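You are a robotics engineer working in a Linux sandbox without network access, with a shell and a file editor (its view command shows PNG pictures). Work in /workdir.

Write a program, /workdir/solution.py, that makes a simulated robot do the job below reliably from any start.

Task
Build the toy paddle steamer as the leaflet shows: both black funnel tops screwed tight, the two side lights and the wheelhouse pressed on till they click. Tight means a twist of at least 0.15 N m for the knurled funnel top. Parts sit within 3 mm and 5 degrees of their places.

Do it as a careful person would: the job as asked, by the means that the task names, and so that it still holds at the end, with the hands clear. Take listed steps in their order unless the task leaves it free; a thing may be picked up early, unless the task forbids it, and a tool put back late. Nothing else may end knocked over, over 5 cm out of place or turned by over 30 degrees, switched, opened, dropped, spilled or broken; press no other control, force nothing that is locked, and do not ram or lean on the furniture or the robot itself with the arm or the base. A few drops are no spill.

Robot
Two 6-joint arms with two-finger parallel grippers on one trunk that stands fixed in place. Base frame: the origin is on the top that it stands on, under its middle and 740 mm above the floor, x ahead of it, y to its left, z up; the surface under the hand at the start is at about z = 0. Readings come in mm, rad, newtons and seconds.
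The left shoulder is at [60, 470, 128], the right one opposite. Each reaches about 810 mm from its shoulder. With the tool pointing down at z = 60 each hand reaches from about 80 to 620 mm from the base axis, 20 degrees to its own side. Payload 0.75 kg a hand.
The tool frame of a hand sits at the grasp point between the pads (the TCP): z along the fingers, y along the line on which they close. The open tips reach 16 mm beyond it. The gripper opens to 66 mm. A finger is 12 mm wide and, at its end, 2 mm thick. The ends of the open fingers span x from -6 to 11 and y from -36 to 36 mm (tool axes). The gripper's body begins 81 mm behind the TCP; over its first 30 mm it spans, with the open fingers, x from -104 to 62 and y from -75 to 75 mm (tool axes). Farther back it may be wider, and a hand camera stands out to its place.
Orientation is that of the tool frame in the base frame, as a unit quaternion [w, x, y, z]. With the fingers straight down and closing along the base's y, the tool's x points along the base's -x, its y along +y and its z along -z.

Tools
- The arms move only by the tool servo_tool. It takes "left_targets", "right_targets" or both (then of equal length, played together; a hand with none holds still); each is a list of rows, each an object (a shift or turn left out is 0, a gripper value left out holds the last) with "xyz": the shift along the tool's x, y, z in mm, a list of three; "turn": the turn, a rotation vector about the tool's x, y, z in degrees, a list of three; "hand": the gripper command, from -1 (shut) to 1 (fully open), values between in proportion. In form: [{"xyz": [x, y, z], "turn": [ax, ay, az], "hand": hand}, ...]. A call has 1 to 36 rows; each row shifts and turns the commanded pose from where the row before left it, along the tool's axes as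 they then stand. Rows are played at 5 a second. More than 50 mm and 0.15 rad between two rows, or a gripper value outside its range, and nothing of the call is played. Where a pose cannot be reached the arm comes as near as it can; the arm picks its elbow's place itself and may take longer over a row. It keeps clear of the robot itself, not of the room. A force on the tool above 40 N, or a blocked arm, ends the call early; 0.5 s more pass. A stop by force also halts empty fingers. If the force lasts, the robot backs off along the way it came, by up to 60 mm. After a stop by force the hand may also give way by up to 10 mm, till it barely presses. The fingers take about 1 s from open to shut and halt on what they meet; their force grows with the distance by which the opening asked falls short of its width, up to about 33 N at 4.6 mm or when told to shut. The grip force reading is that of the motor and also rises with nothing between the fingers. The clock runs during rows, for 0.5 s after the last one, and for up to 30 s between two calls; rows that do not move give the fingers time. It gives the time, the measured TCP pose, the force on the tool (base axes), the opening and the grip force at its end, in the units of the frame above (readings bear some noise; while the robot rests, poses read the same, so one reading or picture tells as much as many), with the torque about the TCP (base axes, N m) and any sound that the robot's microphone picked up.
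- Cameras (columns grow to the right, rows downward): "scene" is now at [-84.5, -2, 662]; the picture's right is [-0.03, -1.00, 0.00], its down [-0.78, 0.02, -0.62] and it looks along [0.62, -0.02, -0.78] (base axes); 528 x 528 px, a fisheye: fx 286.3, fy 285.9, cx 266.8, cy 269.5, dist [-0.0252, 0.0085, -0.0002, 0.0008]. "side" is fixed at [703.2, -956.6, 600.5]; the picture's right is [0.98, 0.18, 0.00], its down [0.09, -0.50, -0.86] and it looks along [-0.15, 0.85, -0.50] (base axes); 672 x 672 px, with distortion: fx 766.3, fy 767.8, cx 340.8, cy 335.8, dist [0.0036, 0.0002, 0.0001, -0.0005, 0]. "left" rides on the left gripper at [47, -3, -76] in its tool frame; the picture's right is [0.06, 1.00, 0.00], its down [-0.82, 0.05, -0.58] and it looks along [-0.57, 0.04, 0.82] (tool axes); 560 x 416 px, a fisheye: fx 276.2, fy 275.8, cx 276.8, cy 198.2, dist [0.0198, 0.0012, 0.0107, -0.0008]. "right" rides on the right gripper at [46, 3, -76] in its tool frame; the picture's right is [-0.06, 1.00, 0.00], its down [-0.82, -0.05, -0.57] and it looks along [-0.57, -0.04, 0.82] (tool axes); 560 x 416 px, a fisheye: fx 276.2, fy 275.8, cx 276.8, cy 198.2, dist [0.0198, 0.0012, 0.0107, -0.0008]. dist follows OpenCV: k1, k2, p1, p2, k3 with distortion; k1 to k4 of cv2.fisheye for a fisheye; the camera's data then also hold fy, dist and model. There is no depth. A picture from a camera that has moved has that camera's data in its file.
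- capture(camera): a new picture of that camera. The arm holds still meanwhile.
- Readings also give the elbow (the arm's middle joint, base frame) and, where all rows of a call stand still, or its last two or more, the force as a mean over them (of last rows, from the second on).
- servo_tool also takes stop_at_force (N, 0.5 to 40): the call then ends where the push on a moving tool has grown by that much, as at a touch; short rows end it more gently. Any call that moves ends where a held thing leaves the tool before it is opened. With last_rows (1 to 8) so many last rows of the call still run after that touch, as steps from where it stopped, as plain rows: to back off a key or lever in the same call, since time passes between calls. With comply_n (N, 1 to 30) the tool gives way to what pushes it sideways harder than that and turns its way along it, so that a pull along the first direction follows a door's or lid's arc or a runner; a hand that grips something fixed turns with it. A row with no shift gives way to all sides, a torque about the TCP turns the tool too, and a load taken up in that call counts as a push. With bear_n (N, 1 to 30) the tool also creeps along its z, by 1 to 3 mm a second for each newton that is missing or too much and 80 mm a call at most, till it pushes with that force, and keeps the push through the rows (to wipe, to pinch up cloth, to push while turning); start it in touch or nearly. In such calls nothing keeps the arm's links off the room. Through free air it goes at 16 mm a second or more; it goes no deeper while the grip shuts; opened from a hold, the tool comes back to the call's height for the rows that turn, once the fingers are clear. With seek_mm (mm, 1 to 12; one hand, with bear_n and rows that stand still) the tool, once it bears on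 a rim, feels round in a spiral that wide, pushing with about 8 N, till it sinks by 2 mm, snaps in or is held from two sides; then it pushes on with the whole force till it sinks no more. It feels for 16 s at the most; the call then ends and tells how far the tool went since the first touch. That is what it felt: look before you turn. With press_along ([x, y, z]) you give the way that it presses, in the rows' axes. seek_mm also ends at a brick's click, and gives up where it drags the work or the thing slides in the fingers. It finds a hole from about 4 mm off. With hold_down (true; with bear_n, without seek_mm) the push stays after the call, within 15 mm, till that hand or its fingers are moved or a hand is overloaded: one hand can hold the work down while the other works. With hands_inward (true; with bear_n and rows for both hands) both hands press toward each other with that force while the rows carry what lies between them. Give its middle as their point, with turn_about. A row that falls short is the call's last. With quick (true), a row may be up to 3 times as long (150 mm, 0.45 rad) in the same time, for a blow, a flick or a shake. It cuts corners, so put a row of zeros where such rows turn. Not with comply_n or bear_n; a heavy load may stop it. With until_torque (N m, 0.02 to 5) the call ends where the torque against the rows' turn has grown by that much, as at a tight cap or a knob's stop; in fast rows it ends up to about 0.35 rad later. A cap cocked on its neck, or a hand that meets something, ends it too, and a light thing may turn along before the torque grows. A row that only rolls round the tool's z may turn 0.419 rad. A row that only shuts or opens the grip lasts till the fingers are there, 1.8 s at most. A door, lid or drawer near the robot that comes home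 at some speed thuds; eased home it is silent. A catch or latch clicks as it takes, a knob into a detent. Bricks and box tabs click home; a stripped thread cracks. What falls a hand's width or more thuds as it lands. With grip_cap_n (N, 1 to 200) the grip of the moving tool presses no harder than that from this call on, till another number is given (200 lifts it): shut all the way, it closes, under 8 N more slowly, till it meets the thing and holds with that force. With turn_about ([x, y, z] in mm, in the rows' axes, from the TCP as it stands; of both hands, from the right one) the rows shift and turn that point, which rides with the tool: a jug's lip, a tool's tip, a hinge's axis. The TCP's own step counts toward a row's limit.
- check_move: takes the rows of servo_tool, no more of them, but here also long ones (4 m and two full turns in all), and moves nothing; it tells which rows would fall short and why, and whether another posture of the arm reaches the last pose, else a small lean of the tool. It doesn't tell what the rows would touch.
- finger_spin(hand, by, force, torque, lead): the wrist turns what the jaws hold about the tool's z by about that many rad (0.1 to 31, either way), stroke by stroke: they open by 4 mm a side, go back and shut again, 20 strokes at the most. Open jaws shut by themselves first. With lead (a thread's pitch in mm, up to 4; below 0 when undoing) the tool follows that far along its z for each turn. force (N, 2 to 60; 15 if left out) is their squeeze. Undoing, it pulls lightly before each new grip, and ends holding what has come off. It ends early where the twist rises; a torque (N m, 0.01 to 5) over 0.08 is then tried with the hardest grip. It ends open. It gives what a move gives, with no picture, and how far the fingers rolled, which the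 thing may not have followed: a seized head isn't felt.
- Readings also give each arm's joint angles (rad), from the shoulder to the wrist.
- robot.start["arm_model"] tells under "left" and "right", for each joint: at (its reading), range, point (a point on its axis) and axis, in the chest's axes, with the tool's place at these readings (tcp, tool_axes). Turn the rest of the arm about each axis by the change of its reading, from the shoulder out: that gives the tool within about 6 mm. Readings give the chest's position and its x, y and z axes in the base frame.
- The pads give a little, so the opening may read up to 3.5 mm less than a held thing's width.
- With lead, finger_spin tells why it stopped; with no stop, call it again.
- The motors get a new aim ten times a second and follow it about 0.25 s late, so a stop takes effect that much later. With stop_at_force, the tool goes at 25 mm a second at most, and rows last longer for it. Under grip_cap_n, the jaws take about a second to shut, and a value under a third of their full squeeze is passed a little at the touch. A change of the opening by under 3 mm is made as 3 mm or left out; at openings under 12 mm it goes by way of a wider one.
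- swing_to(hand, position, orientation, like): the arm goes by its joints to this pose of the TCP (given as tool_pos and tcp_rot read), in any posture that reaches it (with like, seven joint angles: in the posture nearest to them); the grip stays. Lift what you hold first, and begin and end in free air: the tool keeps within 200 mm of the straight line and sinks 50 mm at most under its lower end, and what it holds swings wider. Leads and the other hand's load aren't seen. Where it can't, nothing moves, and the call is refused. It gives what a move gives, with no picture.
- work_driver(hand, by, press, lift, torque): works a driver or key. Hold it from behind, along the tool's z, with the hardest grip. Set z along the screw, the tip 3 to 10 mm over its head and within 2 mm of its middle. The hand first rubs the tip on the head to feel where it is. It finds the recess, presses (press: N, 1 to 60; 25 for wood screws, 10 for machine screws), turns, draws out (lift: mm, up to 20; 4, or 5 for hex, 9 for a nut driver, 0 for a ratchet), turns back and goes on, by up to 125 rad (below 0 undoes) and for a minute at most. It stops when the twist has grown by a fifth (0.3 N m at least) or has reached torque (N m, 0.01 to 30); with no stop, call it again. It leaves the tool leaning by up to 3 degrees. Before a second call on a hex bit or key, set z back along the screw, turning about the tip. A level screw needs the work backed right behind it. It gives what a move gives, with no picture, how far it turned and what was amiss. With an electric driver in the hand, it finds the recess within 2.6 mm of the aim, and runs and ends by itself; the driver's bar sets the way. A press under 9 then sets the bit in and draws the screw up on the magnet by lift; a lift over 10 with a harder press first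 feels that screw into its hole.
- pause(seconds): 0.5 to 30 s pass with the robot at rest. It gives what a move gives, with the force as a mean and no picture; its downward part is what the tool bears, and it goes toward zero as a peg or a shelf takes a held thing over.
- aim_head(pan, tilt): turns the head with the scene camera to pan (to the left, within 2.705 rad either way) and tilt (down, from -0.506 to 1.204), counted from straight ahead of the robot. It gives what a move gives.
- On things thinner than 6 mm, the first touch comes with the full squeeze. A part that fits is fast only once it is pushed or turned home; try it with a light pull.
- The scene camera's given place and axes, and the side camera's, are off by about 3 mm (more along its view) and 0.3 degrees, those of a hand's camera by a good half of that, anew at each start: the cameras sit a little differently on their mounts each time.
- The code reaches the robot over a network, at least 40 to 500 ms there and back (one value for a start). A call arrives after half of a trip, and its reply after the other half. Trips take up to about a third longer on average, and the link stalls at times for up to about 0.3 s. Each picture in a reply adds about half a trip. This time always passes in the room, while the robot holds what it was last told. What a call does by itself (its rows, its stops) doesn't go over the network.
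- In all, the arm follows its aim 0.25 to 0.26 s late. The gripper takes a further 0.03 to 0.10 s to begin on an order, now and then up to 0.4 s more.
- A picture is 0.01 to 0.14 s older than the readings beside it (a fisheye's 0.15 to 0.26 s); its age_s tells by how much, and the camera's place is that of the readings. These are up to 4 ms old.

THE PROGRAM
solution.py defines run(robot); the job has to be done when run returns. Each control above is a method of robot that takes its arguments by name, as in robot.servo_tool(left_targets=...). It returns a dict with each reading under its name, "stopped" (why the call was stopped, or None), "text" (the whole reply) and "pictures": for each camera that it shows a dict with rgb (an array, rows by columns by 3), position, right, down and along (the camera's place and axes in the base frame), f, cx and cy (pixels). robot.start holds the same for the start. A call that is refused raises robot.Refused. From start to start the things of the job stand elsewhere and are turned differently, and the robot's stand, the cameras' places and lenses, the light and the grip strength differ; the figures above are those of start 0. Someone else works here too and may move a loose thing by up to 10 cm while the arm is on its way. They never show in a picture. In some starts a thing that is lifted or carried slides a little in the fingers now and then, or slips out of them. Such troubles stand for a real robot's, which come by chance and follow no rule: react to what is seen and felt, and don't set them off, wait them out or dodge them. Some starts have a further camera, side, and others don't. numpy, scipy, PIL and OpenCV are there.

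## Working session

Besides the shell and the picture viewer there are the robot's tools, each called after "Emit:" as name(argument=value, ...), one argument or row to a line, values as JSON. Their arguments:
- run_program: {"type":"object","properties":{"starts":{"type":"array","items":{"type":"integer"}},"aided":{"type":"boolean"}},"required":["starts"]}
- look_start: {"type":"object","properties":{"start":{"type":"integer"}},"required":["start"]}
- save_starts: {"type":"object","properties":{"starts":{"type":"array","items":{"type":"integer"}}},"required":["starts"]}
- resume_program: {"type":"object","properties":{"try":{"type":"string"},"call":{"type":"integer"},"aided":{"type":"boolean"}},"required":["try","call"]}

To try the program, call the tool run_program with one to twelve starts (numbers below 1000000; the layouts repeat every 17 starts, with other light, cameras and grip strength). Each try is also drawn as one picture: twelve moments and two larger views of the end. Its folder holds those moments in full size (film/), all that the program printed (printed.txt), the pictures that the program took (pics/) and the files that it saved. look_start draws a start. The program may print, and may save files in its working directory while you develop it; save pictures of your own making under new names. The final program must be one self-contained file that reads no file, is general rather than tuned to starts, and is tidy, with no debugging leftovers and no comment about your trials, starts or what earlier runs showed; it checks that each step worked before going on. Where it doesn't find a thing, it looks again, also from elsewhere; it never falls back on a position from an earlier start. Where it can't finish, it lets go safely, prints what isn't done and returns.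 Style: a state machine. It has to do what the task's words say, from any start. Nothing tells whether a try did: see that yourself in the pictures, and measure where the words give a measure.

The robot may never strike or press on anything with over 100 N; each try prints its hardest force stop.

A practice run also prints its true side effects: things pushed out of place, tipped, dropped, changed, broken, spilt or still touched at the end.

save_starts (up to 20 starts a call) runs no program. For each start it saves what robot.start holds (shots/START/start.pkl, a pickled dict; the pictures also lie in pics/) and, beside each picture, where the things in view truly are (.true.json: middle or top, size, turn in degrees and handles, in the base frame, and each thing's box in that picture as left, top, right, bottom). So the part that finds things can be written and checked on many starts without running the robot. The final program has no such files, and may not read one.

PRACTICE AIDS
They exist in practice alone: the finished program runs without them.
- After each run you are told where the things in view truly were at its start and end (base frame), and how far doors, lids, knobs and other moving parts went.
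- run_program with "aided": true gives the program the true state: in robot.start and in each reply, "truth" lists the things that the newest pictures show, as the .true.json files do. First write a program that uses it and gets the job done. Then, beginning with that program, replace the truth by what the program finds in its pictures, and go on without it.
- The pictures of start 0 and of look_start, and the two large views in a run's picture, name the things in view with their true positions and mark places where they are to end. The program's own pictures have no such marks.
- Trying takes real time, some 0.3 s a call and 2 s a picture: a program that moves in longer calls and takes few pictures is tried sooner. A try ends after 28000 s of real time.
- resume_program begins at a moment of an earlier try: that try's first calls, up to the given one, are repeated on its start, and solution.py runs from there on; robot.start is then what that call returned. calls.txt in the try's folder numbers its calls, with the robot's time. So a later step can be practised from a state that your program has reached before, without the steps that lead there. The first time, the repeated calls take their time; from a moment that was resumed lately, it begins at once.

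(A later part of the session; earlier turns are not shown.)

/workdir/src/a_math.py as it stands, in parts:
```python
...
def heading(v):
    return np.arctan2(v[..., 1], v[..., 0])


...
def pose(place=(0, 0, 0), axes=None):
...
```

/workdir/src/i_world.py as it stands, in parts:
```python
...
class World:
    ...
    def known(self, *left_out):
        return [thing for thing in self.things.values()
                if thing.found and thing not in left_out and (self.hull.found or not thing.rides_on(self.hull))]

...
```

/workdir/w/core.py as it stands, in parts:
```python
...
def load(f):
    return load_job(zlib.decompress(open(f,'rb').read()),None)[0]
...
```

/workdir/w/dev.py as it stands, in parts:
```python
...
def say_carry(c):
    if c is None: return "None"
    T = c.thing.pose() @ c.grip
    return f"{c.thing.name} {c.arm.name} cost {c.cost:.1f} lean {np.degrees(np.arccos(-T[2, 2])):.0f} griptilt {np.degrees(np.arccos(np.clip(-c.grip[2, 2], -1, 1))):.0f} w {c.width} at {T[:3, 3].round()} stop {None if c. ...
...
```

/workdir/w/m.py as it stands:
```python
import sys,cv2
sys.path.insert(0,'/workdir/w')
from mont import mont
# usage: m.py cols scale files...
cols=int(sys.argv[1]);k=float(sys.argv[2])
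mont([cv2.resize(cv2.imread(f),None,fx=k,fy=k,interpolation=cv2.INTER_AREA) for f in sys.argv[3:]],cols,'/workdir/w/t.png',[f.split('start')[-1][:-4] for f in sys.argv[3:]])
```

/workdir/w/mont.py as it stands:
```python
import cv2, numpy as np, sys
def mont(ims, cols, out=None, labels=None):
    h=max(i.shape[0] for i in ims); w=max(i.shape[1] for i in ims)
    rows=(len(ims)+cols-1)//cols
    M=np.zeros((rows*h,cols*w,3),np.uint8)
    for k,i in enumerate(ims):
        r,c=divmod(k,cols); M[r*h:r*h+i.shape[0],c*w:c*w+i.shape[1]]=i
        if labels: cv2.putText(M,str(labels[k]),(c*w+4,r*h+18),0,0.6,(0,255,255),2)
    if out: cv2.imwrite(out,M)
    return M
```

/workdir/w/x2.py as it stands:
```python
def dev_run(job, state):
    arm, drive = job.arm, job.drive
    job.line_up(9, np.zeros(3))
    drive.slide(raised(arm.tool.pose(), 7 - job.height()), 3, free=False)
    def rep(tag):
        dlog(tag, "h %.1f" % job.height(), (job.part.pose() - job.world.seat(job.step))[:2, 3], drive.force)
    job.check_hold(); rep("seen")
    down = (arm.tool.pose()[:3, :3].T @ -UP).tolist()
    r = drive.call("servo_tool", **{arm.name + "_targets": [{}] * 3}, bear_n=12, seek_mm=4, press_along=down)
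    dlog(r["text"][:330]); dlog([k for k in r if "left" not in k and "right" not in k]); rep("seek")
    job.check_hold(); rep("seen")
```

```bash
cd /workdir; cat src/g_arm.py src/f_belief.py; cat w/stats.py w/lg.sh w/core.py w/fake.py
```

```text
# ---------------------------------------------------------------------------
# The arms: kinematics, bulk, and what is known of their errors
# ---------------------------------------------------------------------------

UPPER_ARM, FOREARM, HAND = np.array([59.5, 0, 300]), 300.0, 199.8
LOWEST = np.array([-2.2, -1.7, 0.45, -2.9, 0.3, -2.9])
HIGHEST = np.array([2.2, 1.17, 2.9, 2.9, 2.08, 2.9])
STIFFNESS = np.array([43, 265, 227, 10.4, 90, 10.4]) * 1000
WANDER = sigmas(0.5, 0.0018)
FULL_OPENING = 66.0
TIP = np.array([PAD_MIDDLE, 0, 16])


def chain(q):
    """The frames of the six joints and of the tool, from the shoulder."""
    frames, T = [], np.eye(4)
    links = [(0, 0, 0), (0, 0, 0), UPPER_ARM, (0, 0, FOREARM), (0, 0, 0), (0, 0, 0)]
    for joint, (axis, link) in enumerate(zip((2, 1, 1, 2, 1, 2), links)):
        T = T @ pose(link) @ turn(axis, q[..., joint])
        frames.append(T)
    return frames + [T @ pose((0, 0, HAND))]


def joint_twists(frames):
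    """Each joint's motion as a twist about the origin, one column for each."""
    axes = np.array([T[:3, axis] for T, axis in zip(frames, (2, 1, 1, 2, 1, 2))])
    return np.hstack([np.cross([T[:3, 3] for T in frames[:6]], axes), axes]).T


def solve(T):
    """Joint angles for tool poses given from the shoulder; the elbow is straight where they are too far."""
    wrist = T[..., :3, 3] - HAND * T[..., :3, 2]
    upper, crook = norm(UPPER_ARM), np.arctan2(UPPER_ARM[0], UPPER_ARM[2])
    bend = np.arccos(np.clip(((wrist ** 2).sum(-1) - upper ** 2 - FOREARM ** 2) / (2 * upper * FOREARM), -1, 1))
    swivel = heading(wrist)
    shoulder = (np.arctan2(np.hypot(wrist[..., 0], wrist[..., 1]), wrist[..., 2]) - crook
                - np.arctan2(FOREARM * np.sin(bend), upper + FOREARM * np.cos(bend)))
    M = turn(1, -shoulder - bend - crook) @ turn(2, -swivel) @ T
    return np.stack([swivel, shoulder, bend + crook, np.arctan2(M[..., 1, 2], M[..., 0, 2]),
                     np.arccos(np.clip(M[..., 2, 2], -1, 1)), np.arctan2(M[..., 2, 1], -M[..., 2, 0])], -1)


# A finger's sections: (z, least x, most x, inner y, outer y), with y counted from the opening.
FINGER = np.array([(16, -1.6, 8.6, 0, 0.1), (-14, -12.7, 14.2, 3.1, 14.5), (-40, -22.3, 19.1, 5.7, 27),
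                   (-46, -27.5, 27, 6.6, 28.5), (-81, -22, 25, 8, 28.5)])
HAND_BOXES = [((-25, 22), (-75, 75), (-108, -81)), ((-38, 18), (-30, 30), (-170, -87)),
              ((-22, 22), (-32, 32), (-222, -170)), ((-114, -61), (-23, 23), (-139, -93)),
              ((-65, -35), (-12, 12), (-135, -112)), ((42, 62), (-10, 10), (-94, -74)),
              ((20, 50), (-10, 10), (-110, -88))]


def finger_blocks(side, opening, tip_paint, margin):
    corners = [[(x, side * (y + opening / 2), row[0]) for x in row[1:3] for y in row[3:]] for row in FINGER]
    return [Block(corners[0] + corners[1], tip_paint, margin=margin, spacing=1),
            Block(corners[1] + corners[2], UNSEEN, margin=margin, spacing=20),
            Block(corners[2] + corners[3] + corners[4], UNSEEN, margin=2 * margin, spacing=20)]


def hand_balls():
    """Balls (x, y, z, radius, side) that cover the hand; a side of +1 or -1 moves with that finger."""
    balls = []
    for z in (15.4, 11, 5, -2, -10, -19, -29, -40, -52, -68):
        low, high, inner, outer = (np.interp(-z, -FINGER[:, 0], FINGER[:, k]) for k in range(1, 5))
        radius = max(1, (outer - inner) / 2)
        for x in np.linspace(low + radius, high - radius, 2 if z > 6 else 3):
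            balls += [(x, side * (inner + radius), z - max(0, z + radius - 16), radius, side) for side in (-1, 1)]
    for spans in HAND_BOXES:
        half = min(14, *((high - low) / 2 for low, high in spans))
        steps = [np.linspace(low + half, high - half, int((high - low) / (1.7 * half) + 0.3)) for low, high in spans]
        balls += [(*centre, 1.2 * half, 0) for centre in zip(*grid(*steps))]
    return np.array(balls)


BALLS = hand_balls()
PALM = Shape(*(box(*spans, UNSEEN, spacing=30) for spans in HAND_BOXES))
FINGERS = {side: Shape(*finger_blocks(side, 0, UNSEEN, 0.6)) for side in (-1, 1)}
OPEN_FINGERS = Shape(*finger_blocks(-1, FULL_OPENING, BLACK, 0), *finger_blocks(1, FULL_OPENING, BLACK, 0))
LINK = Shape(rod(36, -30, 320, UNSEEN, spacing=30))
UPPER_BALLS = np.array([(0, 0, z, 24) for z in range(80, 241, 32)] + [(5, 0, 290, 50), (55, 0, 300, 55)], float)
FORE_BALLS = np.array([(0, 0, z, 36) for z in (60, 100, 140, 180, 220, 260, 300)], float)
LINK_RADII = np.r_[UPPER_BALLS[:, 3], FORE_BALLS[:, 3]] + 8


def hand_centres(opening):
    """The balls' centres in the tool's frame, for one opening or for many."""
    return BALLS[:, :3] + np.multiply.outer(opening, np.outer(BALLS[:, 4], [0, 0.5, 0]))


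class Joints(Frame):
    """The tool's pose from the shoulder: joint angles as read, plus unknown offsets."""

    def __init__(self, belief, base):
        super().__init__(belief, base, sigma=np.array([0.025, 0.025, 0.03, 0.05, 0.05, 0.05]))
        self.read, self.offset = np.zeros(6), np.zeros(6)

    def own_slope(self, above):
        return joint_twists([above @ T for T in chain(self.read + self.offset)])

    def nudge(self, change):
        self.offset = self.offset + change
        self.local = chain(self.read + self.offset)[6]


class Arm:
    """Where an arm, its tool and its camera truly are; angles are counted as the motors read them."""

    def __init__(self, belief, name, start):
        self.name, self.side = name, 1 if name == "left" else -1
        self.shoulder = pose((60, 470 * self.side, 128))
        self.base = Frame(belief, None, self.shoulder, sigmas(5, 0.01))
        self.joints = Joints(belief, self.base)
        self.tool = Frame(belief, self.joints, sigma=WANDER)
        mount = inverse(self.read_pose(start)) @ camera_pose(start["pictures"][name])
        self.camera = Frame(belief, self.tool, mount, sigmas(2, 0.005))
        self.mount = mount
        self.held, self.calibrated = None, False
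        self.note(start)

    def read_pose(self, reply):
        w, x, y, z = reply[self.name + "_tcp_rot"]
        return pose(reply[self.name + "_tool_pos"], Rotation.from_quat([x, y, z, w]).as_matrix())

    def note(self, reply):
        self.width, self.readings = reply[self.name + "_width"], reply[self.name + "_joint angles"]
        self.note_pose(self.read_pose(reply))

    def note_pose(self, read_pose):
        """Takes a new reading; what the arm's model misses is forgotten as the posture changes."""
        q = solve(inverse(self.shoulder) @ read_pose)
        kept = np.exp(-(norm(q - self.joints.read) / 0.5) ** 1.3)
        self.joints.read = q
        self.joints.nudge(0)
        tool, cov = self.tool, self.tool.belief.cov
        tool.local = nudged(np.eye(4), kept * difference(tool.local, np.eye(4)))
        cov[tool.span] *= kept
        cov[:, tool.span] *= kept
        tool.loosen(WANDER * np.sqrt(1 - kept ** 2))

    @property
    def q(self):
        return self.joints.read

    def angles(self, T):
        """The readings at which the tool truly has these poses."""
        return solve(inverse(self.base.local) @ T @ inverse(self.tool.local)) - self.joints.offset

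    def frames(self, q):
        """The true frames of the upper arm, the forearm and the tool at these readings."""
        frames = chain(q + self.joints.offset)
        return [self.base.local @ T for T in (frames[1], frames[2], frames[6] @ self.tool.local)]

    def link_centres(self, q):
        upper, fore, _ = self.frames(q)
        return np.concatenate([apply(upper, UPPER_BALLS[:, :3]), apply(fore, FORE_BALLS[:, :3])], -2)

    def leeway(self, q):
        """How far these postures are from the nearest end of a joint, or from a straight elbow."""
        return np.minimum(np.minimum(q - LOWEST, HIGHEST - q).min(-1), q[..., 2] + self.joints.offset[2] - 0.4)

    def placed(self):
        upper, fore, tool = self.frames(self.q)
        return [(LINK, upper), (LINK, fore), (PALM, tool)] + [
            (shape, tool @ pose((0, side * self.width / 2, 0))) for side, shape in FINGERS.items()]


# ---------------------------------------------------------------------------
# Belief: one Kalman filter over the arms' errors, the cameras and all things
# ---------------------------------------------------------------------------

class Belief:
    """The joint uncertainty of all frames; each frame keeps its own best guess."""

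    def __init__(self):
        self.frames = []
        self.cov = np.zeros((0, 0))

    def enrol(self, frame):
        self.frames.append(frame)
        self.cov = np.pad(self.cov, (0, 6))
        return slice(len(self.cov) - 6, len(self.cov))

    def relative(self, thing, camera):
        """How the errors move a thing, about its own origin, in a camera's axes."""
        about = twist_map(thing.pose()[:3, 3], camera.pose()[:3, :3])
        return np.linalg.solve(about, thing.slope() - camera.slope())

    def learn(self, slope, noise, weight, pull):
        """Takes in a measurement of slope @ errors, given as information matrix and vector.

        A large correction leaves a little doubt behind, as the slopes hold only nearby.
        """
        shared = self.cov @ slope.T
        gain = shared @ np.linalg.inv(np.eye(len(slope)) + weight @ (slope @ shared + noise))
        self.cov -= gain @ weight @ shared.T
        self.cov = (self.cov + self.cov.T) / 2
        change = gain @ pull
        self.cov += np.diag((0.06 * change) ** 2)
        for frame in self.frames:
            frame.nudge(change[frame.span])


class Frame:
    """An uncertain pose, relative to a parent frame or to the robot's base."""

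    lenience = 0.0

    def __init__(self, belief, parent=None, local=np.eye(4), sigma=0.0):
        self.belief, self.span = belief, belief.enrol(self)
        self.put(parent, local, sigma)

    def put(self, parent, local, sigma, axes=np.eye(3)):
        self.parent, self.local = parent, local
        self.belief.cov[self.span] = self.belief.cov[:, self.span] = 0
        self.loosen(sigma, axes)

    def loosen(self, sigma, axes=np.eye(3)):
        root = twist_map(np.zeros(3), axes) * sigma
        self.belief.cov[self.span, self.span] += root @ root.T

    def pose(self):
        return self.local if self.parent is None else self.parent.pose() @ self.local

    def rides_on(self, other):
        return self.parent is not None and (self.parent is other or self.parent.rides_on(other))

    def slope(self):
        """How the errors move this frame, as a twist about the base origin."""
        above = np.eye(4) if self.parent is None else self.parent.pose()
        slope = np.zeros((6, len(self.belief.cov))) if self.parent is None else self.parent.slope()
        slope[:, self.span] = self.own_slope(above)
        return slope

    def own_slope(self, above):
        return twist_map(apply(above, self.local[:3, 3]), above[:3, :3])

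    def nudge(self, change):
        self.local = nudged(self.local, change)


class Thing(Frame):
    def __init__(self, belief, name, kind):
        super().__init__(belief)
        self.name, self.kind = name, kind
        self.found, self.trust = False, 0.0

    def placed(self):
        return self.kind.shape, self.pose()

    def jolt(self):
        """How far a knock may shift it: on its floor, on the boat, or between the fingers."""
        if self.parent is None:
            return resting_sigmas(self.kind, self.local, 4) / (1, 1, 1, 1, 1, 3)
        return sigmas(2, 0.05) if isinstance(self.parent, Thing) else sigmas((3, 0.2, 3), (0.03, 0.2, 0.03))


def sigmas(shift, angle):
    return np.r_[np.broadcast_to(shift, 3), np.broadcast_to(angle, 3)].astype(float)


def resting_sigmas(kind, T, shift):
    """How far a thing that rests on a floor may be from a guess."""
    yaw = 0.001 if kind.round and abs(T[2, 2]) > 0.7 else 0.12 if kind.large else 0.3
    if kind in (DECK, ROOF):
        return sigmas((shift, shift, 5), (0.06, 0.06, yaw))
    if kind.round:
        return sigmas((shift, shift, 0.6), (0.02, 0.02, yaw))
    return sigmas((shift, shift, 0.3), (0.003, 0.003, yaw))
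import sys,re,glob,collections
R=collections.defaultdict(list)
for d in sorted(glob.glob('/workdir/runs/%s_*'%sys.argv[1])):
    part=None;cur=[]
    for l in open(d+'/dev.txt'):
        m=re.match(r'\[\d+ \d+\] INSERT (.*) try',l)
        if m: part=m.group(1)
        m=re.search(r'lower from \S+ to \S+ (\w+) h (\S+)',l)
        if m:
            if m.group(1)=='False': cur.append('%.0f'%float(m.group(2)))
            else: R[part].append(d.split('start')[1]+':'+','.join(cur) if cur else '.');cur=[]
for p,v in R.items(): print('%-13s'%p,' '.join(v))
#!/bin/bash
# lg.sh RUN from to [all]
f=/workdir/runs/$1/dev.txt
if [ "$4" = all ]; then awk -F'[][ ]' -v a=$2 -v b=$3 '$2>=a && $2<=b' $f | cut -c1-${5:-170}
else awk -F'[][ ]' -v a=$2 -v b=$3 '$2>=a && $2<=b' $f | grep -v "   slide\|   travel\|   fingers\|   roll\|   push\|settled" | cut -c1-${4:-170}; fi
import glob,os
for _f in sorted(glob.glob('/workdir/src/[a-z]_*.py'))+['/workdir/w/dev.py']:
    exec(compile(open(_f).read(),os.path.basename(_f),'exec'))
np.set_printoptions(precision=2,suppress=True,linewidth=200)
VERBOSE=[False]
def dlog(*a):
    if VERBOSE[0]: print(*a)
def load(f):
    return load_job(zlib.decompress(open(f,'rb').read()),None)[0]
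def calls(run):
    out=[];f=open(run+'/calls.pkl','rb')
    while True:
        try: out.append(pickle.load(f))
        except EOFError: return out
import json
def picture_of(run,n):
    job,_,c,_=load_job(zlib.decompress(open(f'{run}/w{n:03d}.pkl','rb').read()),None)
    cs=[x for x in calls(run) if x[0]>c]
    cap=next(x for x in cs if x[1]=='capture');name=cap[2]['camera'];data=dict(cap[3]['pictures'][name])
    for x in cs:
        if x is cap: break
        for a in job.world.arms: a.note(x[3])
    js=[f for f in sorted(glob.glob(f'{run}/pics/*_{name}.json')) if np.allclose(json.load(open(f))['position'],data['position'],atol=.06)]
    same=[x for x in calls(run) if x[1]=='capture' and x[2]['camera']==name and np.allclose(x[3]['pictures'][name]['position'],data['position'],atol=.06)]
    k=[x[0] for x in same].index(cap[0])
    data['rgb']=cv2.imread(js[k-len(same)][:-5]+'.png')[:,:,::-1].copy()
    return job,name,data
def replay(run,n,stock=True):
    run=run if run[0] in './' else '/workdir/runs/'+run
    job,name,data=picture_of(run,n)
    view=job.world.view(name,data)
    if stock: view.take_stock(next(a for a in job.world.arms if a.name==name))
    return job,view
# offline rehearsal: kinematic robot, the surveyed world taken as true, no pictures, no contact
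import os;os.environ['OPENBLAS_NUM_THREADS']='1'
from core import *
import core,sys,tempfile
class FakeView:
    def saw(s,t): return t.found
    def reconsider(s,t): return False
    def follow(s,t,*a): return True
    def __getattr__(s,n): return lambda *a,**k: True
class Fake:
    class Refused(Exception): pass
    def __init__(s,job):
        s.job=job;s.q={a.name:a.q.copy() for a in job.world.arms};s.T={a.name:chain(job.drives[a].aim)[6] for a in job.world.arms}
        s.w={'left':66,'right':66};s.t=0;s.hits={};s.state='';s.looks=0
    def rep(s):
        r=dict(stopped=None,text='',t=s.t);DEV['t']=s.t
        for a in s.job.world.arms:
            T=a.shoulder@chain(s.q[a.name])[6];h=a.name
            r.update({h+'_tool_pos':T[:3,3],h+'_tcp_rot':np.roll(Rotation.from_matrix(T[:3,:3]).as_quat(),1),h+'_width':s.w[h],h+'_joint angles':[0]*7,h+'_ft_force':[0,0,0],h+'_torque':[0,0,0]})
        return r
    def follow(s,a):
        h=a.name;aim=solve(s.T[h]);c=aim-sag(aim);s.q[h]=np.clip(s.q[h],c-play(aim),c+play(aim))
        w=s.job.world
        if s.state in('press','screw'): return
        mine=w.family(s.job.carry.thing) if s.job.carry and s.state in('tow','take','release','insert','set_down','recover') else []
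        for th in w.known(*mine):
            g=gaps([th.placed()],s.job.planner.balls(a,s.q[h],s.w[h]),np.r_[BALLS[:,3],LINK_RADII-8]).min()
            if g<-.5: k=(s.job.todo[0].part if s.job.todo else '',s.state,th.name);s.hits[k]=min(s.hits.get(k,0),round(g,1))
    def servo_tool(s,**k):
        for a in s.job.world.arms:
            for row in k.get(a.name+'_targets',[]):
                assert norm(row.get('xyz',[0]))<50 and norm(rad(row.get('turn',[0])))<(.15 if any(row.get('turn',[0,0])[:2]) else .419)
                s.T[a.name]=s.T[a.name]@pose(row.get('xyz',[0,0,0]),rot(rad(row.get('turn',[0,0,0]))));s.t+=.2
                if 'hand' in row:
                    assert abs(row['hand'])<=1
                    s.w[a.name]=max(33*(row['hand']+1),s.job.carry.width-1.5 if row['hand']==-1 else 0)
                s.follow(a)
        s.t+=.8;return s.rep()
    def swing_to(s,hand,position,orientation,like):
        a=[a for a in s.job.world.arms if a.name==hand][0]
        s.T[hand]=inverse(a.shoulder)@pose(position,Rotation.from_quat(np.roll(orientation,-1)).as_matrix());s.follow(a);return s.rep()
    def pause(s,**k): s.t+=1;return s.rep()
    aim_head=pause
def rehearse(f):
    job=load(f);R=Fake(job);job.robot=R;job.planner=Planner(job.world);job.setbacks=0
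    for d in job.drives.values(): d.robot=R;d.bias*=0
    def look(arm): R.t+=2;R.looks+=1;return FakeView()
    job.look=look;job.look_around=lambda:None
    def screw(): return job.release
    def press(): return job.release
    job.screw=screw;job.press=press
    state=job.choose;notes=[];t0=time.time()
    while state:
        R.state=state.__name__;dlog(R.state.upper(),job.todo[0].part if job.todo else '')
        if R.state=='tow': notes.append('T')
        if R.state=='set_down': notes.append('s')
        if R.state=='insert': notes.append('%s%s%.0f'%(job.step.part.replace('aft ','a').replace('fore ','f')[:3],job.arm.name[0].upper(),job.carry.cost))
        try: state=state()
        except Setback as e: notes.append('[%s: %s]'%(R.state,e));state=job.recover
    print(f.split('/')[-2],'t %.0f looks %d cpu %.0f'%(R.t,R.looks,time.time()-t0),' '.join(notes),R.hits or '',flush=True)
if __name__=='__main__':
    if '-v' in sys.argv: core.VERBOSE[0]=True
    for d in sys.argv[1:]:
        if d!='-v': rehearse(d if d.endswith('pkl') else sorted(glob.glob(f'/workdir/runs/{d}/s*_choose.pkl'))[0])
```

```bash
cd /workdir/w; python stats.py 021; ls ../runs | tr '\n' ' ' | cut -c1-1500; echo; grep -n "funnel" ../runs/021_start*/dev.txt | grep INSERT | head -40 | cut -c1-120
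```

```text
boiler        . . . . . . . . . . . .
paddle wheel  . . . . . . . . . . . .
green light   . . . . . . . 26:9 . .
red light     17:9 18:9 20:9 . . . . . .
deck          17:90 . . . . 24:102 . 26:90 . 29:90
cabin         . 18:82 . . . . . 26:81 . .
roof          . 18:47 20:47,48,48,48 . 23:48 . 25:47 . 28:48 29:47,48,47
fore funnel   17:55,55,55,55,54,55,55,54,54,54,54,55,54,54,54,54,54,54,52,51,51,51,51,51,51,40,40,51,52,52,51,52,52,40,41,41,52,52,52,52,52,41,40,41 . . . . . 25:40,40,41,41,41 . 28:41 .
aft top       . 20:12 . . 24:11,11 . . 28:12 29:10
fore top      . . . . . 24:12,11,11,11 25:12,12 . 28:11,11,11 .
wheelhouse    . . . . . . 25:10,10 . . .
sailor        . . . . . . . . . .
captain       . . 20:8 . . . . 26:8,8,8 28:7 .
life ring     17:20,20,20,20,20,20,20 18:20,20,20 20:19,19 . . . . 26:20,20,20 . 29:20
mast          . 18:19,19 . . . . . . . .
aft funnel    . 20:41,40,40,40,41,40,40,40,41,40,40,40,40,41,41,40,41,41 . 23:40 . . . 28:40,40,40 .
002_start0 003_start0 004_start0 004_start3 004_start6 004_start9 005_start0 005_start6 006_start0 006_start6 007_start0 007_start1 007_start2 007_start3 008_start0 008_start3 009_start0 009_start6 010_start0 010_start3 010_start6 011_start1 011_start2 011_start3 011_start4 011_start5 012_start4 013_start4 014_start0 014_start10 014_start11 014_start12 014_start13 014_start14 014_start15 014_start16 014_start6 014_start7 014_start8 014_start9 015_start10 015_start11 015_start14 015_start15 015_start3 015_start6 016_start10 017_start10 018_start10 019_start10 020_start10 021_start17 021_start18 021_start20 021_start21 021_start22 021_start23 021_start24 021_start25 021_start26 021_start28 021_start29 021_start30 022_start22 023_start22 

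../runs/021_start17/dev.txt:453:[393 542] INSERT aft funnel try 1.0 h -62.2 [435.9 123.   39. ]
../runs/021_start17/dev.txt:534:[478 617] INSERT aft funnel try 2.0 h 68.7 [434.9 128.4  40.7]
../runs/021_start17/dev.txt:644:[597 740] INSERT aft funnel try 5.0 h -66.2 [437.4 125.4  41.6]
../runs/021_start17/dev.txt:772:[732 867] INSERT fore funnel try 1.0 h -65.1 [434.6 133.4  39.9]
../runs/021_start17/dev.txt:853:[825 946] INSERT fore funnel try 2.0 h 68.6 [434.  137.2  41.1]
../runs/021_start18/dev.txt:511:[485 717] INSERT aft funnel try 1.0 h -58.1 [ 495.2   96.2 -174.3]
../runs/021_start18/dev.txt:565:[530 781] INSERT fore funnel try 1.0 h -55.8 [389.2  36.9 100.6]
../runs/021_start20/dev.txt:485:[436 658] INSERT aft funnel try 1.0 h -56.8 [460.6 120.1  10.2]
../runs/021_start20/dev.txt:564:[523 742] INSERT aft funnel try 2.0 h 69.4 [460.5 120.5  10. ]
../runs/021_start20/dev.txt:692:[640 880] INSERT aft funnel try 4.0 h -61.4 [351.8  71.3  81.1]
../runs/021_start20/dev.txt:729:[671 919] INSERT fore funnel try 1.0 h -41.2 [352.5  71.1  81.2]
../runs/021_start21/dev.txt:450:[365 693] INSERT aft funnel try 1.0 h -57.5 [379.5 127.7 102.6]
../runs/021_start21/dev.txt:501:[403 752] INSERT fore funnel try 4.0 h -42.4 [378.7 128.4 102.5]
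../runs/021_start23/dev.txt:454:[412 610] INSERT aft funnel try 1.0 h -58.7 [400.8  48.3 126.3]
../runs/021_start23/dev.txt:534:[477 697] INSERT fore funnel try 2.0 h -60.4 [389.2 119.2 126.4]
../runs/021_start24/dev.txt:487:[415 700] INSERT aft funnel try 1.0 h -58.3 [356.  -23.7  81.5]
../runs/021_start24/dev.txt:492:[418 704] INSERT aft funnel try 2.0 h -33.0 [356.  -23.6  81.5]
../runs/021_start24/dev.txt:541:[460 770] INSERT aft funnel try 4.0 h -59.2 [367.9  71.3  87.1]
../runs/021_start24/dev.txt:578:[491 812] INSERT fore funnel try 1.0 h -55.0 [368.4  70.8  87.2]
../runs/021_start25/dev.txt:510:[475 895] INSERT aft funnel try 1.0 h -60.2 [465.  139.3  22.1]
../runs/021_start25/dev.txt:563:[518 972] INSERT fore funnel try 1.0 h -56.0 [384.2 137.3  94.1]
../runs/021_start26/dev.txt:511:[469 706] INSERT aft funnel try 1.0 h 15.1 [362.3 108.3  94.1]
../runs/021_start26/dev.txt:552:[503 749] INSERT fore funnel try 1.0 h -61.0 [363.1 107.5  94.4]
../runs/021_start28/dev.txt:499:[460 715] INSERT aft funnel try 1.0 h 13.1 [354.5 170.2  88.8]
../runs/021_start28/dev.txt:579:[527 798] INSERT fore funnel try 4.0 h -41.9 [354.6 169.4  88.9]
../runs/021_start29/dev.txt:480:[435 620] INSERT aft funnel try 1.0 h -58.7 [404.1  65.3 118.1]
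../runs/021_start29/dev.txt:488:[445 636] INSERT aft funnel try 2.0 h 116.8 [403.4  67.1 117.9]
../runs/021_start29/dev.txt:566:[506 722] INSERT fore funnel try 4.0 h -31.7 [353.1 117.4  93.7]
```

```bash
cd /workdir/w; ./lg.sh 021_start20 436 485 all 150
```

```text
[436 658]   look v086 left hull:0.66 deck:0.51 roof:0.90 mast:0.69 aftfunn:0.62 forefun:0.45 foretop:0.85 sailor:0.82 captain:0.73 redligh:0.44! small
[436 658] INSERT aft funnel try 1.0 h -56.8 [460.6 120.1  10.2]
[437 662]     travel l 17 at [431. 112. 190.] q [-79  64  73   9 180  94] off [-1.   0.5  4.5] bias [  1   3 -10  -1   8   4]
[439 664]   look v087 left hull:0.67 deck:0.66 roof:0.64 aftfunn:0.78 paddlew:0.61 forefun:0.73 redligh:0.42! greenli:0.67 bigtray:0.20!
[440 665]     slide l by [  0.   -1.3 -11.9] off [-0.5 -0.4  1.1] ang 3 F [ 2.6 -1.9  4.2]
[440 665]     settled 1.5 in 1 off [-0.5 -0.5  1.1] ang 3
[440 665]     settled 1.5 in 0 off [-0.5 -0.5  1.1] ang 3
[442 666]   look v088 left hull:0.63 deck:0.68 roof:0.65 aftfunn:0.79 paddlew:0.57 forefun:0.63 redligh:0.35! bigtray:0.51
[443 667]     slide l by [-0.6 -0.1 -3.9] off [-1.1 -0.9 -0.1] ang 4 F [ 13.  -14.    4.3]
[446 670]     slide l by [-0.5  0.4  1.6] off [ 0.2  1.  -1.7] ang 6 F [-3.3  1.3 -5.5]
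[447 671]     slide l by [-0.2 -1.   1.7] off [ 0.8  1.  -0.6] ang 2 F [-1.3  0.3 -5.5]
[449 672]     settled 0.5 in 6 off [-0.7 -0.9  0.2] ang 14
[450 674]     slide l by [-0.  -0.  -7.7] off [ 0.1 -0.1 -0. ] ang 2 F [ 12.9 -14.    4.9] touch
[451 675]     slide l by [  0.4   0.7 -14.3] off [-0.1 -0.6  8.9] ang 16 F [ 10.2 -10.5   8.3] touch
[452 676]     push 5 moved [-0.1 -0.   0.1] F [-4.1  3.9  5.6]
[452 676]   lower from 51.0 to 0.0 False h 40.7 xy [ 0.1 -0.9]
[453 677]     slide l by [-0. -0.  6.] off [-1.   0.5 -4.9] ang 9 F [-9.4  9.8 -5.7] touch
[455 678]   look v089 left hull:0.61 deck:0.69 roof:0.66 aftfunn:0.74 paddlew:0.59 forefun:0.66 redligh:0.36!
[456 680]     slide l by [-0.3 -0.3 -0. ] off [-0.3  0.5 -0.2] ang 6 F [-12.1  12.4  -5. ]
[457 680]     settled 0.5 in 1 off [-0.3 -0.1  0. ] ang 3
[458 682]     slide l by [-0.  -0.  -7.5] off [ 0.3 -0.3  4.8] ang 10 F [ 11.7 -12.2   7.7] touch
[459 683]     push 5 moved [0.  0.1 0.1] F [ 6.7 -6.2 14.6]
[459 683]   lower from 40.7 to 0.0 False h 40.5 xy [ 0.1 -0.7]
[460 684]     slide l by [-0. -0.  6.] off [-0.2  0.2 -0.8] ang 6 F [-13.3  13.6  -4.7] touch
[462 685]   look v090 left hull:0.61 deck:0.68 roof:0.68 aftfunn:0.72 paddlew:0.58 forefun:0.63 redligh:0.39! bigtray:0.82
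[463 686]     slide l by [-1.  -1.1 -3.3] off [-0.7  0.3 -1.3] ang 5 F [-4.8  4.9 -0.8]
[464 687]     slide l by [ 0.7 -0.3  1.3] off [-0.1 -0.8 -1.9] ang 0 F [-8.6 10.4 -5.4]
[465 688]     slide l by [0.1 0.8 1.9] off [-0.7 -0.3 -0.2] ang 4 F [-11.8  12.1  -5.9]
[466 689]     settled 0.5 in 3 off [0.2 0.1 0.2] ang 3
[467 690]     slide l by [-0.  -0.  -7.7] off [ 0.  -0.3  4.9] ang 3 F [ 11.4 -12.6   6.5] touch
[468 691]     push 5 moved [-0.1 -0.1  0.1] F [ 6.6 -6.2 12.7]
[468 691]   lower from 40.5 to 0.0 False h 40.5 xy [ 0.2 -1.3]
[469 692]     slide l by [-0. -0.  6.] off [ 0.  -0.4  0.8] ang 4 F [-11.7  12.5  -5.9] touch
[471 693]   look v091 left hull:0.62 deck:0.68 roof:0.69 aftfunn:0.77 paddlew:0.55 forefun:0.65 redligh:0.36! bigtray:0.37 smalltr:0.51
[472 694]     slide l by [-1.2  2.1 -4.3] off [-0.2 -1.1  0.9] ang 5 F [ 13.4 -15.6   4.4]
[474 696]     slide l by [ 0.5  0.4 -1.3] off [-0.6  0.   1.6] ang 3 F [-14.2  11.6  -5.5]
[474 696]     settled 0.5 in 2 off [-0.5 -0.1  1.6] ang 3
[475 698]     slide l by [-0.  -0.  -9.1] off [ 0.5 -0.1  4.9] ang 5 F [ 11.  -13.    5.8] touch
[476 699]     push 5 moved [ 0.  -0.1  0.1] F [-7.7  8.1  3. ]
[476 699]   lower from 40.5 to 0.0 False h 40.5 xy [-0.1  0.6]
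[477 700]     slide l by [-0. -0.  6.] off [-0.4  0.3 -0.9] ang 4 F [-12.6  12.4  -5.6] touch
[479 701]   look v092 left hull:0.62 deck:0.66 roof:0.66 aftfunn:0.73 paddlew:0.47 forefun:0.70 redligh:0.38! bigtray:0.77
[480 702]     slide l by [ 0.1 -1.4 -3.9] off [-0.3 -1.   0.2] ang 3 F [-9.   7.5 -2.9]
[483 705]     settled 0.5 in 3 off [-0.4 -0.2 -0.1] ang 12
[484 706]     slide l by [-0.  -0.  -7.4] off [-0.2 -0.4  5. ] ang 4 F [ 12.7 -12.7   7.2] touch
[485 707]     push 5 moved [ 0.  -0.1  0.1] F [-7.9  8.8  3.6]
[485 707]   lower from 40.5 to 0.0 False h 40.6 xy [ 0.3 -0.8]
```

```bash
cd /workdir; grep -l "seek_mm" runs/*/calls.txt 2>/dev/null | head; grep -l "seek_mm\|bear_n" w/*.py old/* -r 2>/dev/null | head; ls runs/021_start20 | head -20; sed -n 1,5p runs/021_start20/calls.txt | cut -c1-200
```

```text
w/e5.py
w/x2.py
calls.pkl
calls.txt
dev.txt
film
film.png
pics
printed.txt
s0000_survey.pkl
s0056_choose.pkl
s0056_tow.pkl
s0073_choose.pkl
s0073_inspect.pkl
s0076_take.pkl
s0079_choose.pkl
s0079_recover.pkl
s0086_inspect.pkl
s0090_take.pkl
s0101_insert.pkl
s0110_release.pkl
s0112_verify.pkl
1 4.5 s servo_tool
2 5.3 s swing_to
3 11.2 s servo_tool
4 12.0 s swing_to
5 13.4 s aim_head
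```

```bash
cd /workdir; grep -n "seek_mm\|bear_n" w/e5.py w/x2.py | cut -c1-260; ./w/lg.sh 021_start20 485 530 150 | head -40
```

```text
w/e5.py:24:    for f in (5,15,28): print(e.call('servo_tool',left_targets=[{}]*10,bear_n=f)['text'][:330].replace('\n','|'))
w/x2.py:9:    r = drive.call("servo_tool", **{arm.name + "_targets": [{}] * 3}, bear_n=12, seek_mm=4, press_along=down)
[485 707]   lower from 40.5 to 0.0 False h 40.6 xy [ 0.3 -0.8]
[488 709]   look v093 left hull:0.62 deck:0.64 roof:0.67 aftfunn:0.76 paddlew:0.58 forefun:0.65 redligh:0.42! bigtray:0.50 smalltr:0.51
[495 716]   lower from 40.6 to 0.0 False h 40.5 xy [0.1 0.4]
[498 718]   look v094 left hull:0.61 deck:0.66 roof:0.65 aftfunn:0.70 paddlew:0.58 forefun:0.68 redligh:0.42! bigtray:0.46
[502 723]   lower from 40.5 to 0.0 False h 40.5 xy [ 0.  -2.3]
[505 725]   look v095 left hull:0.62 deck:0.68 roof:0.67 aftfunn:0.74 paddlew:0.58 forefun:0.58 redligh:0.37! smalltr:0.45
[513 733]   lower from 40.5 to 0.0 False h 40.5 xy [0.9 2. ]
[516 735]   look v096 left hull:0.60 deck:0.64 roof:0.64 aftfunn:0.73 paddlew:0.61 forefun:0.51 redligh:0.38! bigtray:0.28!
[519 738]   lower from 40.5 to 0.0 False h 40.6 xy [ 0.2 -0.9]
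[520 739] SETBACK the part does not go in
[520 739] RECOVER aft funnel try 1.0 h 44.6 [460.5 120.5  10. ]
[523 742]   look v097 left hull:0.64 deck:0.61 roof:0.60 aftfunn:0.79 paddlew:0.64 forefun:0.38! redligh:0.43! bigtray:0.83
[523 742] INSERT aft funnel try 2.0 h 69.4 [460.5 120.5  10. ]
[526 744]   look v098 left hull:0.64 deck:0.61 roof:0.59 aftfunn:0.77 paddlew:0.60 forefun:0.33! redligh:0.37! greenli:0.76 bigtray:0.47
[529 747]   look v099 left hull:0.61 deck:0.60 roof:0.63 aftfunn:0.76 paddlew:0.60 forefun:0.25! redligh:0.44! bigtray:0.49
```

```bash
cd /workdir; cat w/x2.py; grep -l "seek\|spiral\|felt" runs/0{0,1}*/dev.txt runs/0{0,1}*/printed.txt 2>/dev/null | head; grep -h "spiral\|felt\|SEEK" runs/0{0,1}*/dev.txt runs/0{0,1}*/printed.txt 2>/dev/null | cut -c1-400 | head -20
```

```text
def dev_run(job, state):
    arm, drive = job.arm, job.drive
    job.line_up(9, np.zeros(3))
    drive.slide(raised(arm.tool.pose(), 7 - job.height()), 3, free=False)
    def rep(tag):
        dlog(tag, "h %.1f" % job.height(), (job.part.pose() - job.world.seat(job.step))[:2, 3], drive.force)
    job.check_hold(); rep("seen")
    down = (arm.tool.pose()[:3, :3].T @ -UP).tolist()
    r = drive.call("servo_tool", **{arm.name + "_targets": [{}] * 3}, bear_n=12, seek_mm=4, press_along=down)
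    dlog(r["text"][:330]); dlog([k for k in r if "left" not in k and "right" not in k]); rep("seek")
    job.check_hold(); rep("seen")
runs/013_start4/dev.txt
```

```bash
cd /workdir; cut -c1-520 runs/013_start4/dev.txt | tail -12
```

```text
left_ft_force: [-8.1, 6.4, 0.7]
left_mean force: [1.0, 0.97, 10.05]
left_torque: [-0.14, -0.13, 0.06]
left_width: 15.0
left_finger_force: 32.7
left_joint angles: [0.613, 0.908, 0.0, 1.068, 1.016, 1.396, -1.95]
left_elbow: [283.8, 312.9, 265.9]
[251 421] ['stopped', 'text', 't', 'chest position', 'chest axes', 'head pan, tilt', 'pictures']
[251 421] seek h -0.3 [-9.3  0.7] [-8.1  6.4  0.7]
[253 422]   hunt hull False [369.1 -36.9   1.4]
[253 422]   look v051 left hull:0.28! deck:0.33! roof:0.55 cabin:0.63 bigtray:0.62
[253 422] seen h -0.4 [-8.7 -0.9] [-5.6  3.3  1.3]
```

```bash
cd /workdir; cat w/x3.py w/x4.py; cut -c1-170 runs/023_start22/dev.txt | grep -v "slide\|settled" | head -50; ls runs/023_start22
```

```text
def dev_run(job, state):
    arm, drive, step, part, world = job.arm, job.drive, job.step, job.part, job.world
    def keep(name):
        open("s%04d_%s.pkl" % (DEV["calls"], name), "wb").write(zlib.compress(dump_job(job, name), 1))
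    def rep(tag, r=None):
        dlog(tag, "h %.2f" % job.height(), (part.pose() - world.seat(step))[:2, 3], "toolz %.2f" % arm.tool.pose()[2, 3], "q6 %.3f lag %.4f" % (arm.q[5], drive.aim[5] - arm.q[5]), "w", arm.width, DEV["F"][arm.name], r and (r[arm.name + "_torque"][2], r[arm.name + "_finger_force"], r.get("heard")))
    seat = world.seat(step)
    goal, _ = job.bring([(seat, UPRIGHT, 0)], step.slide + 14, step.care)
    job.drop = 0
    job.fit = inverse(seat) @ goal
    job.line_up(step.slide, (0, 0), 1)
    drive.slide(raised(arm.tool.pose(), step.slide - 5 - job.height()), 3, free=False); rep("lowered")
    drive.push(part.pose()[:3, 3], 5); rep("pushed")
    def roll(a, pace=0.3, **k):
        drive.aim = drive.aim + np.r_[0, 0, 0, 0, 0, a]
        n = 1 + int(abs(a) / pace)
        r = drive.call("servo_tool", **{arm.name + "_targets": [{"turn": [0, 0, float(np.degrees(a / n))]}] * n}, **k)
        rep("roll %.2f" % a, r)
        if r["stopped"]: raise Exception("stopped")
        return r[arm.name + "_torque"][2]
    def regrip(q6, cap):
        drive.push(part.pose()[:3, 3], 0)
        part.put(world.hull, inverse(world.hull.pose()) @ pose(np.r_[world.seat(step)[:2, 3], part.pose()[2, 3]]), sigmas((0.3, 0.3, 1), 0.003)); arm.held = None
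        world.hull.loosen(sigmas((1.5, 1.5, 0), (0, 0, 0.02)))
        drive.servo([{"hand": 2 * 38 / 66 - 1}], grip_cap_n=200)
        roll(q6 - arm.q[5], 0.4)
        job.look(arm); rep("open"); dlog("hull", station(world.hull.pose()) * (1, 1, 57.3))
        now = arm.tool.pose()
        target = pose(part.pose()[:3, 3] + (0, 0, 19)) @ turn(2, heading(-now[:3, 0])) @ DOWN
        drive.settle(target, 0.6, np.array([0, 0, 11.0]), 4)
        drive.servo([{"hand": -1}], grip_cap_n=cap)
        part.put(arm.tool, inverse(arm.tool.pose()) @ part.pose(), sigmas(0.5, 0.01)); arm.held = part
        drive.push(part.pose()[:3, 3], 3); rep("gripped")
    roll(1.3); roll(1.3)
    high = 0
    for k in range(7):
        regrip(-2.6, 10)
        for n in range(4):
            high += roll(1.3) > 0.2
        if high >= 3: break
    regrip(0, 200); keep("seated")
    drive.push(part.pose()[:3, 3], 10)
    for a in [0.01] * 4 + [0.02] * 4 + [0.05] * 4 + [0.1] * 3:
        roll(a)
    regrip(0, 200)
    drive.servo([{"hand": 1}]); arm.held = None
    drive.slide(backed(arm.tool.pose(), 40))
def xtake(self):
    arm, part, drive = self.arm, self.part, self.drive
    self.grasp()
    hold = inverse(arm.tool.pose()) @ part.pose()
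    part.put(arm.tool, hold, sigmas((1, 0.4, 1), 0.025)); arm.held = part
    T0 = arm.tool.pose()
    def peek(): self.robot.capture(camera="left")
    drive.slide(raised(T0, 14), 3, free=False); peek()
    for k in range(4):
        for _ in range(2): drive.call("pause", seconds=30)
        peek()
    return None
xtake.__name__ = "take"
Job.take = xtake
[155 0] TAKE green light try 2.0 h -29.4 [354.8 -66.8  88. ]
[156 280]     travel l 8 at [624. 117.  70.] q [-54  87  82  -8  92   8] off [1.5 1.5 4.1] bias [ 1  6 -2  0  1  1]
[158 281]   look v033 left captain:0.63 wheelho:0.55 greenli:0.79 smalltr:0.69
[164 288]     fingers 0.0 -> 14.8
[178 537] END [('boiler', array([-0.2,  0.2, -0.2]), 0.1), ('paddle wheel', array([0., 0., 0.]), 180.0)]
calls.pkl
calls.txt
dev.txt
film
film.png
pics
printed.txt
s0155_take.pkl
solution.py
v033.jpg
w033.pkl
```

```bash
cd /workdir/w; cat ed.py; python m.py 2 0.6 ../runs/023_start22/v033.jpg $(ls ../runs/023_start22/pics/*left.png | tail -1); grep -n "def xtake" -A28 ../runs/022_start22/solution.py | cut -c1-170
```

```text
def sub(f,a,b,n=1):
    f='/workdir/src/'+f
    s=open(f).read(); assert s.count(a)>=1,(f,a); open(f,'w').write(s.replace(a,b) if n==0 else s.replace(a,b,n))
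def cut(f,a,b,new):
    f='/workdir/src/'+f
    s=open(f).read(); i=s.index(a); j=s.index(b,i) if b else len(s); open(f,'w').write(s[:i]+new+s[j:])
2578:def xtake(self):
2579-    arm, part, drive = self.arm, self.part, self.drive
2580-    self.grasp()
2581-    foot = part.pose()[:3, 3].copy()
2582-    hold = inverse(arm.tool.pose()) @ part.pose()
2583-    part.put(arm.tool, hold, sigmas((1, 0.4, 1), 0.025)); arm.held = part
2584-    T0 = arm.tool.pose()
2585-    def about(v, p): return pose(p) @ pose((0, 0, 0), rot(np.array(v, float))) @ pose(-p)
2586-    def tq(): dlog("torque", drive.call("pause", seconds=0.5)["left_torque"], "w", arm.width)
2587-    def peek(): self.robot.capture(camera="left"); tq()
2588-    peek()
2589-    drive.slide(raised(T0, 10), 3, free=False); peek()
2590-    for k in range(3):
2591-        for s in (1, -0.3):
2592-            drive.slide(raised(about((-0.25 * s, 0, 0), foot) @ T0, 10), 6, free=False); tq()
2593-    drive.slide(raised(T0, 10), 6, free=False); peek()
2594-    for k in range(3):
2595-        for s in (1, -0.3):
2596-            drive.slide(raised(about((0, -0.3 * s, 0), foot) @ T0, 10), 6, free=False); tq()
2597-    drive.slide(raised(T0, 10), 6, free=False); peek()
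2598-    drive.slide(raised(T0, -2), 3, free=False)
2599-    for a in (0.2, 0.4, 0.55):
2600-        drive.slide(raised(about((-a, 0, 0), foot + (0, 8, 0)) @ T0, -3), 5, free=False); peek()
2601-    drive.slide(raised(arm.tool.pose(), 14), 3, free=False); peek()
2602-    return None
2603-xtake.__name__ = "take"
2604-Job.take = xtake
```

View /workdir/w/t.png

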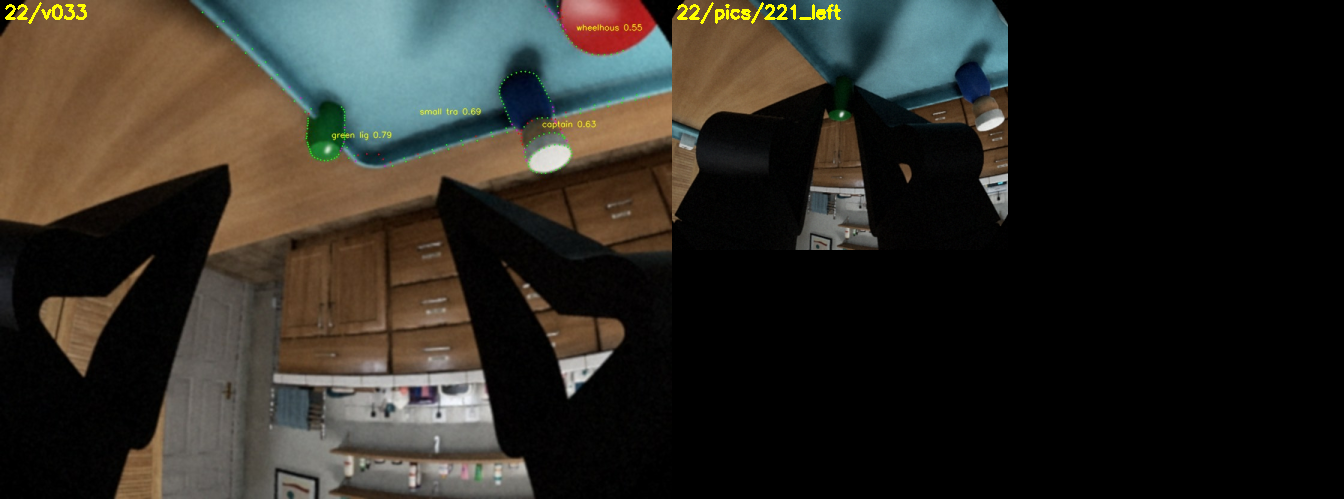

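```bash
cd /workdir/w; cat > t30.py <<'E'
from core import *
job=load('../runs/023_start22/s0155_take.pkl')
w=job.world
for t in w.known(): print(t.name,t.pose()[:3,3].round(),round(np.degrees(heading(t.pose()[:3,0]))),t.pose()[:3,2].round(1))
print(say_carry(job.carry))
E
python t30.py
```

```text
hull [355. -67.   0.] 88 [ 0. -0.  1.]
big tray [ 545. -460.   -0.] 4 [0. 0. 1.]
small tray [549. 199.  -0.] 0 [-0.  0.  1.]
easel [107. -61.   0.] -4 [-0.  0.  1.]
first bin [335. 506.  -0.] 1 [0. 0. 1.]
second bin [ 336. -720.   -0.] -2 [-0.  0.  1.]
boiler [355. -67.  20.] 88 [ 0. -0.  1.]
paddle wheel [ 350. -195.   29.] 88 [-1.  0.  0.]
deck [ 373. -448.    8.] -81 [-0.2 -0.   1. ]
cabin [ 641. -520.    4.] 94 [-0.  0.  1.]
roof [ 546. -515.   12.] 94 [-0.  0.  1.]
green light [644. 100.   4.] -171 [0. 0. 1.]
red light [516. 141.  12.] -140 [ 0.8  0.6 -0. ]
aft funnel [458. 159.   4.] 141 [-0.  0.  1.]
fore funnel [408.  72.  -0.] -99 [ 0. -0.  1.]
aft top [519. 199.   4.] -33 [-0.  0.  1.]
fore top [564. 130.   4.] -48 [ 0. -0.  1.]
wheelhouse [618. 209.   4.] 176 [-0. -0.  1.]
sailor [561. 195.   4.] -116 [0. 0. 1.]
captain [666. 181.   4.] -178 [-0.  0.  1.]
life ring [588. 267.   3.] 74 [0. 0. 1.]
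mast [457. 261.   4.] 89 [ 0. -0.  1.]
green light left cost 4.3 lean 30 griptilt 30 w 16.0 at [641. 102.  27.] stop None
```

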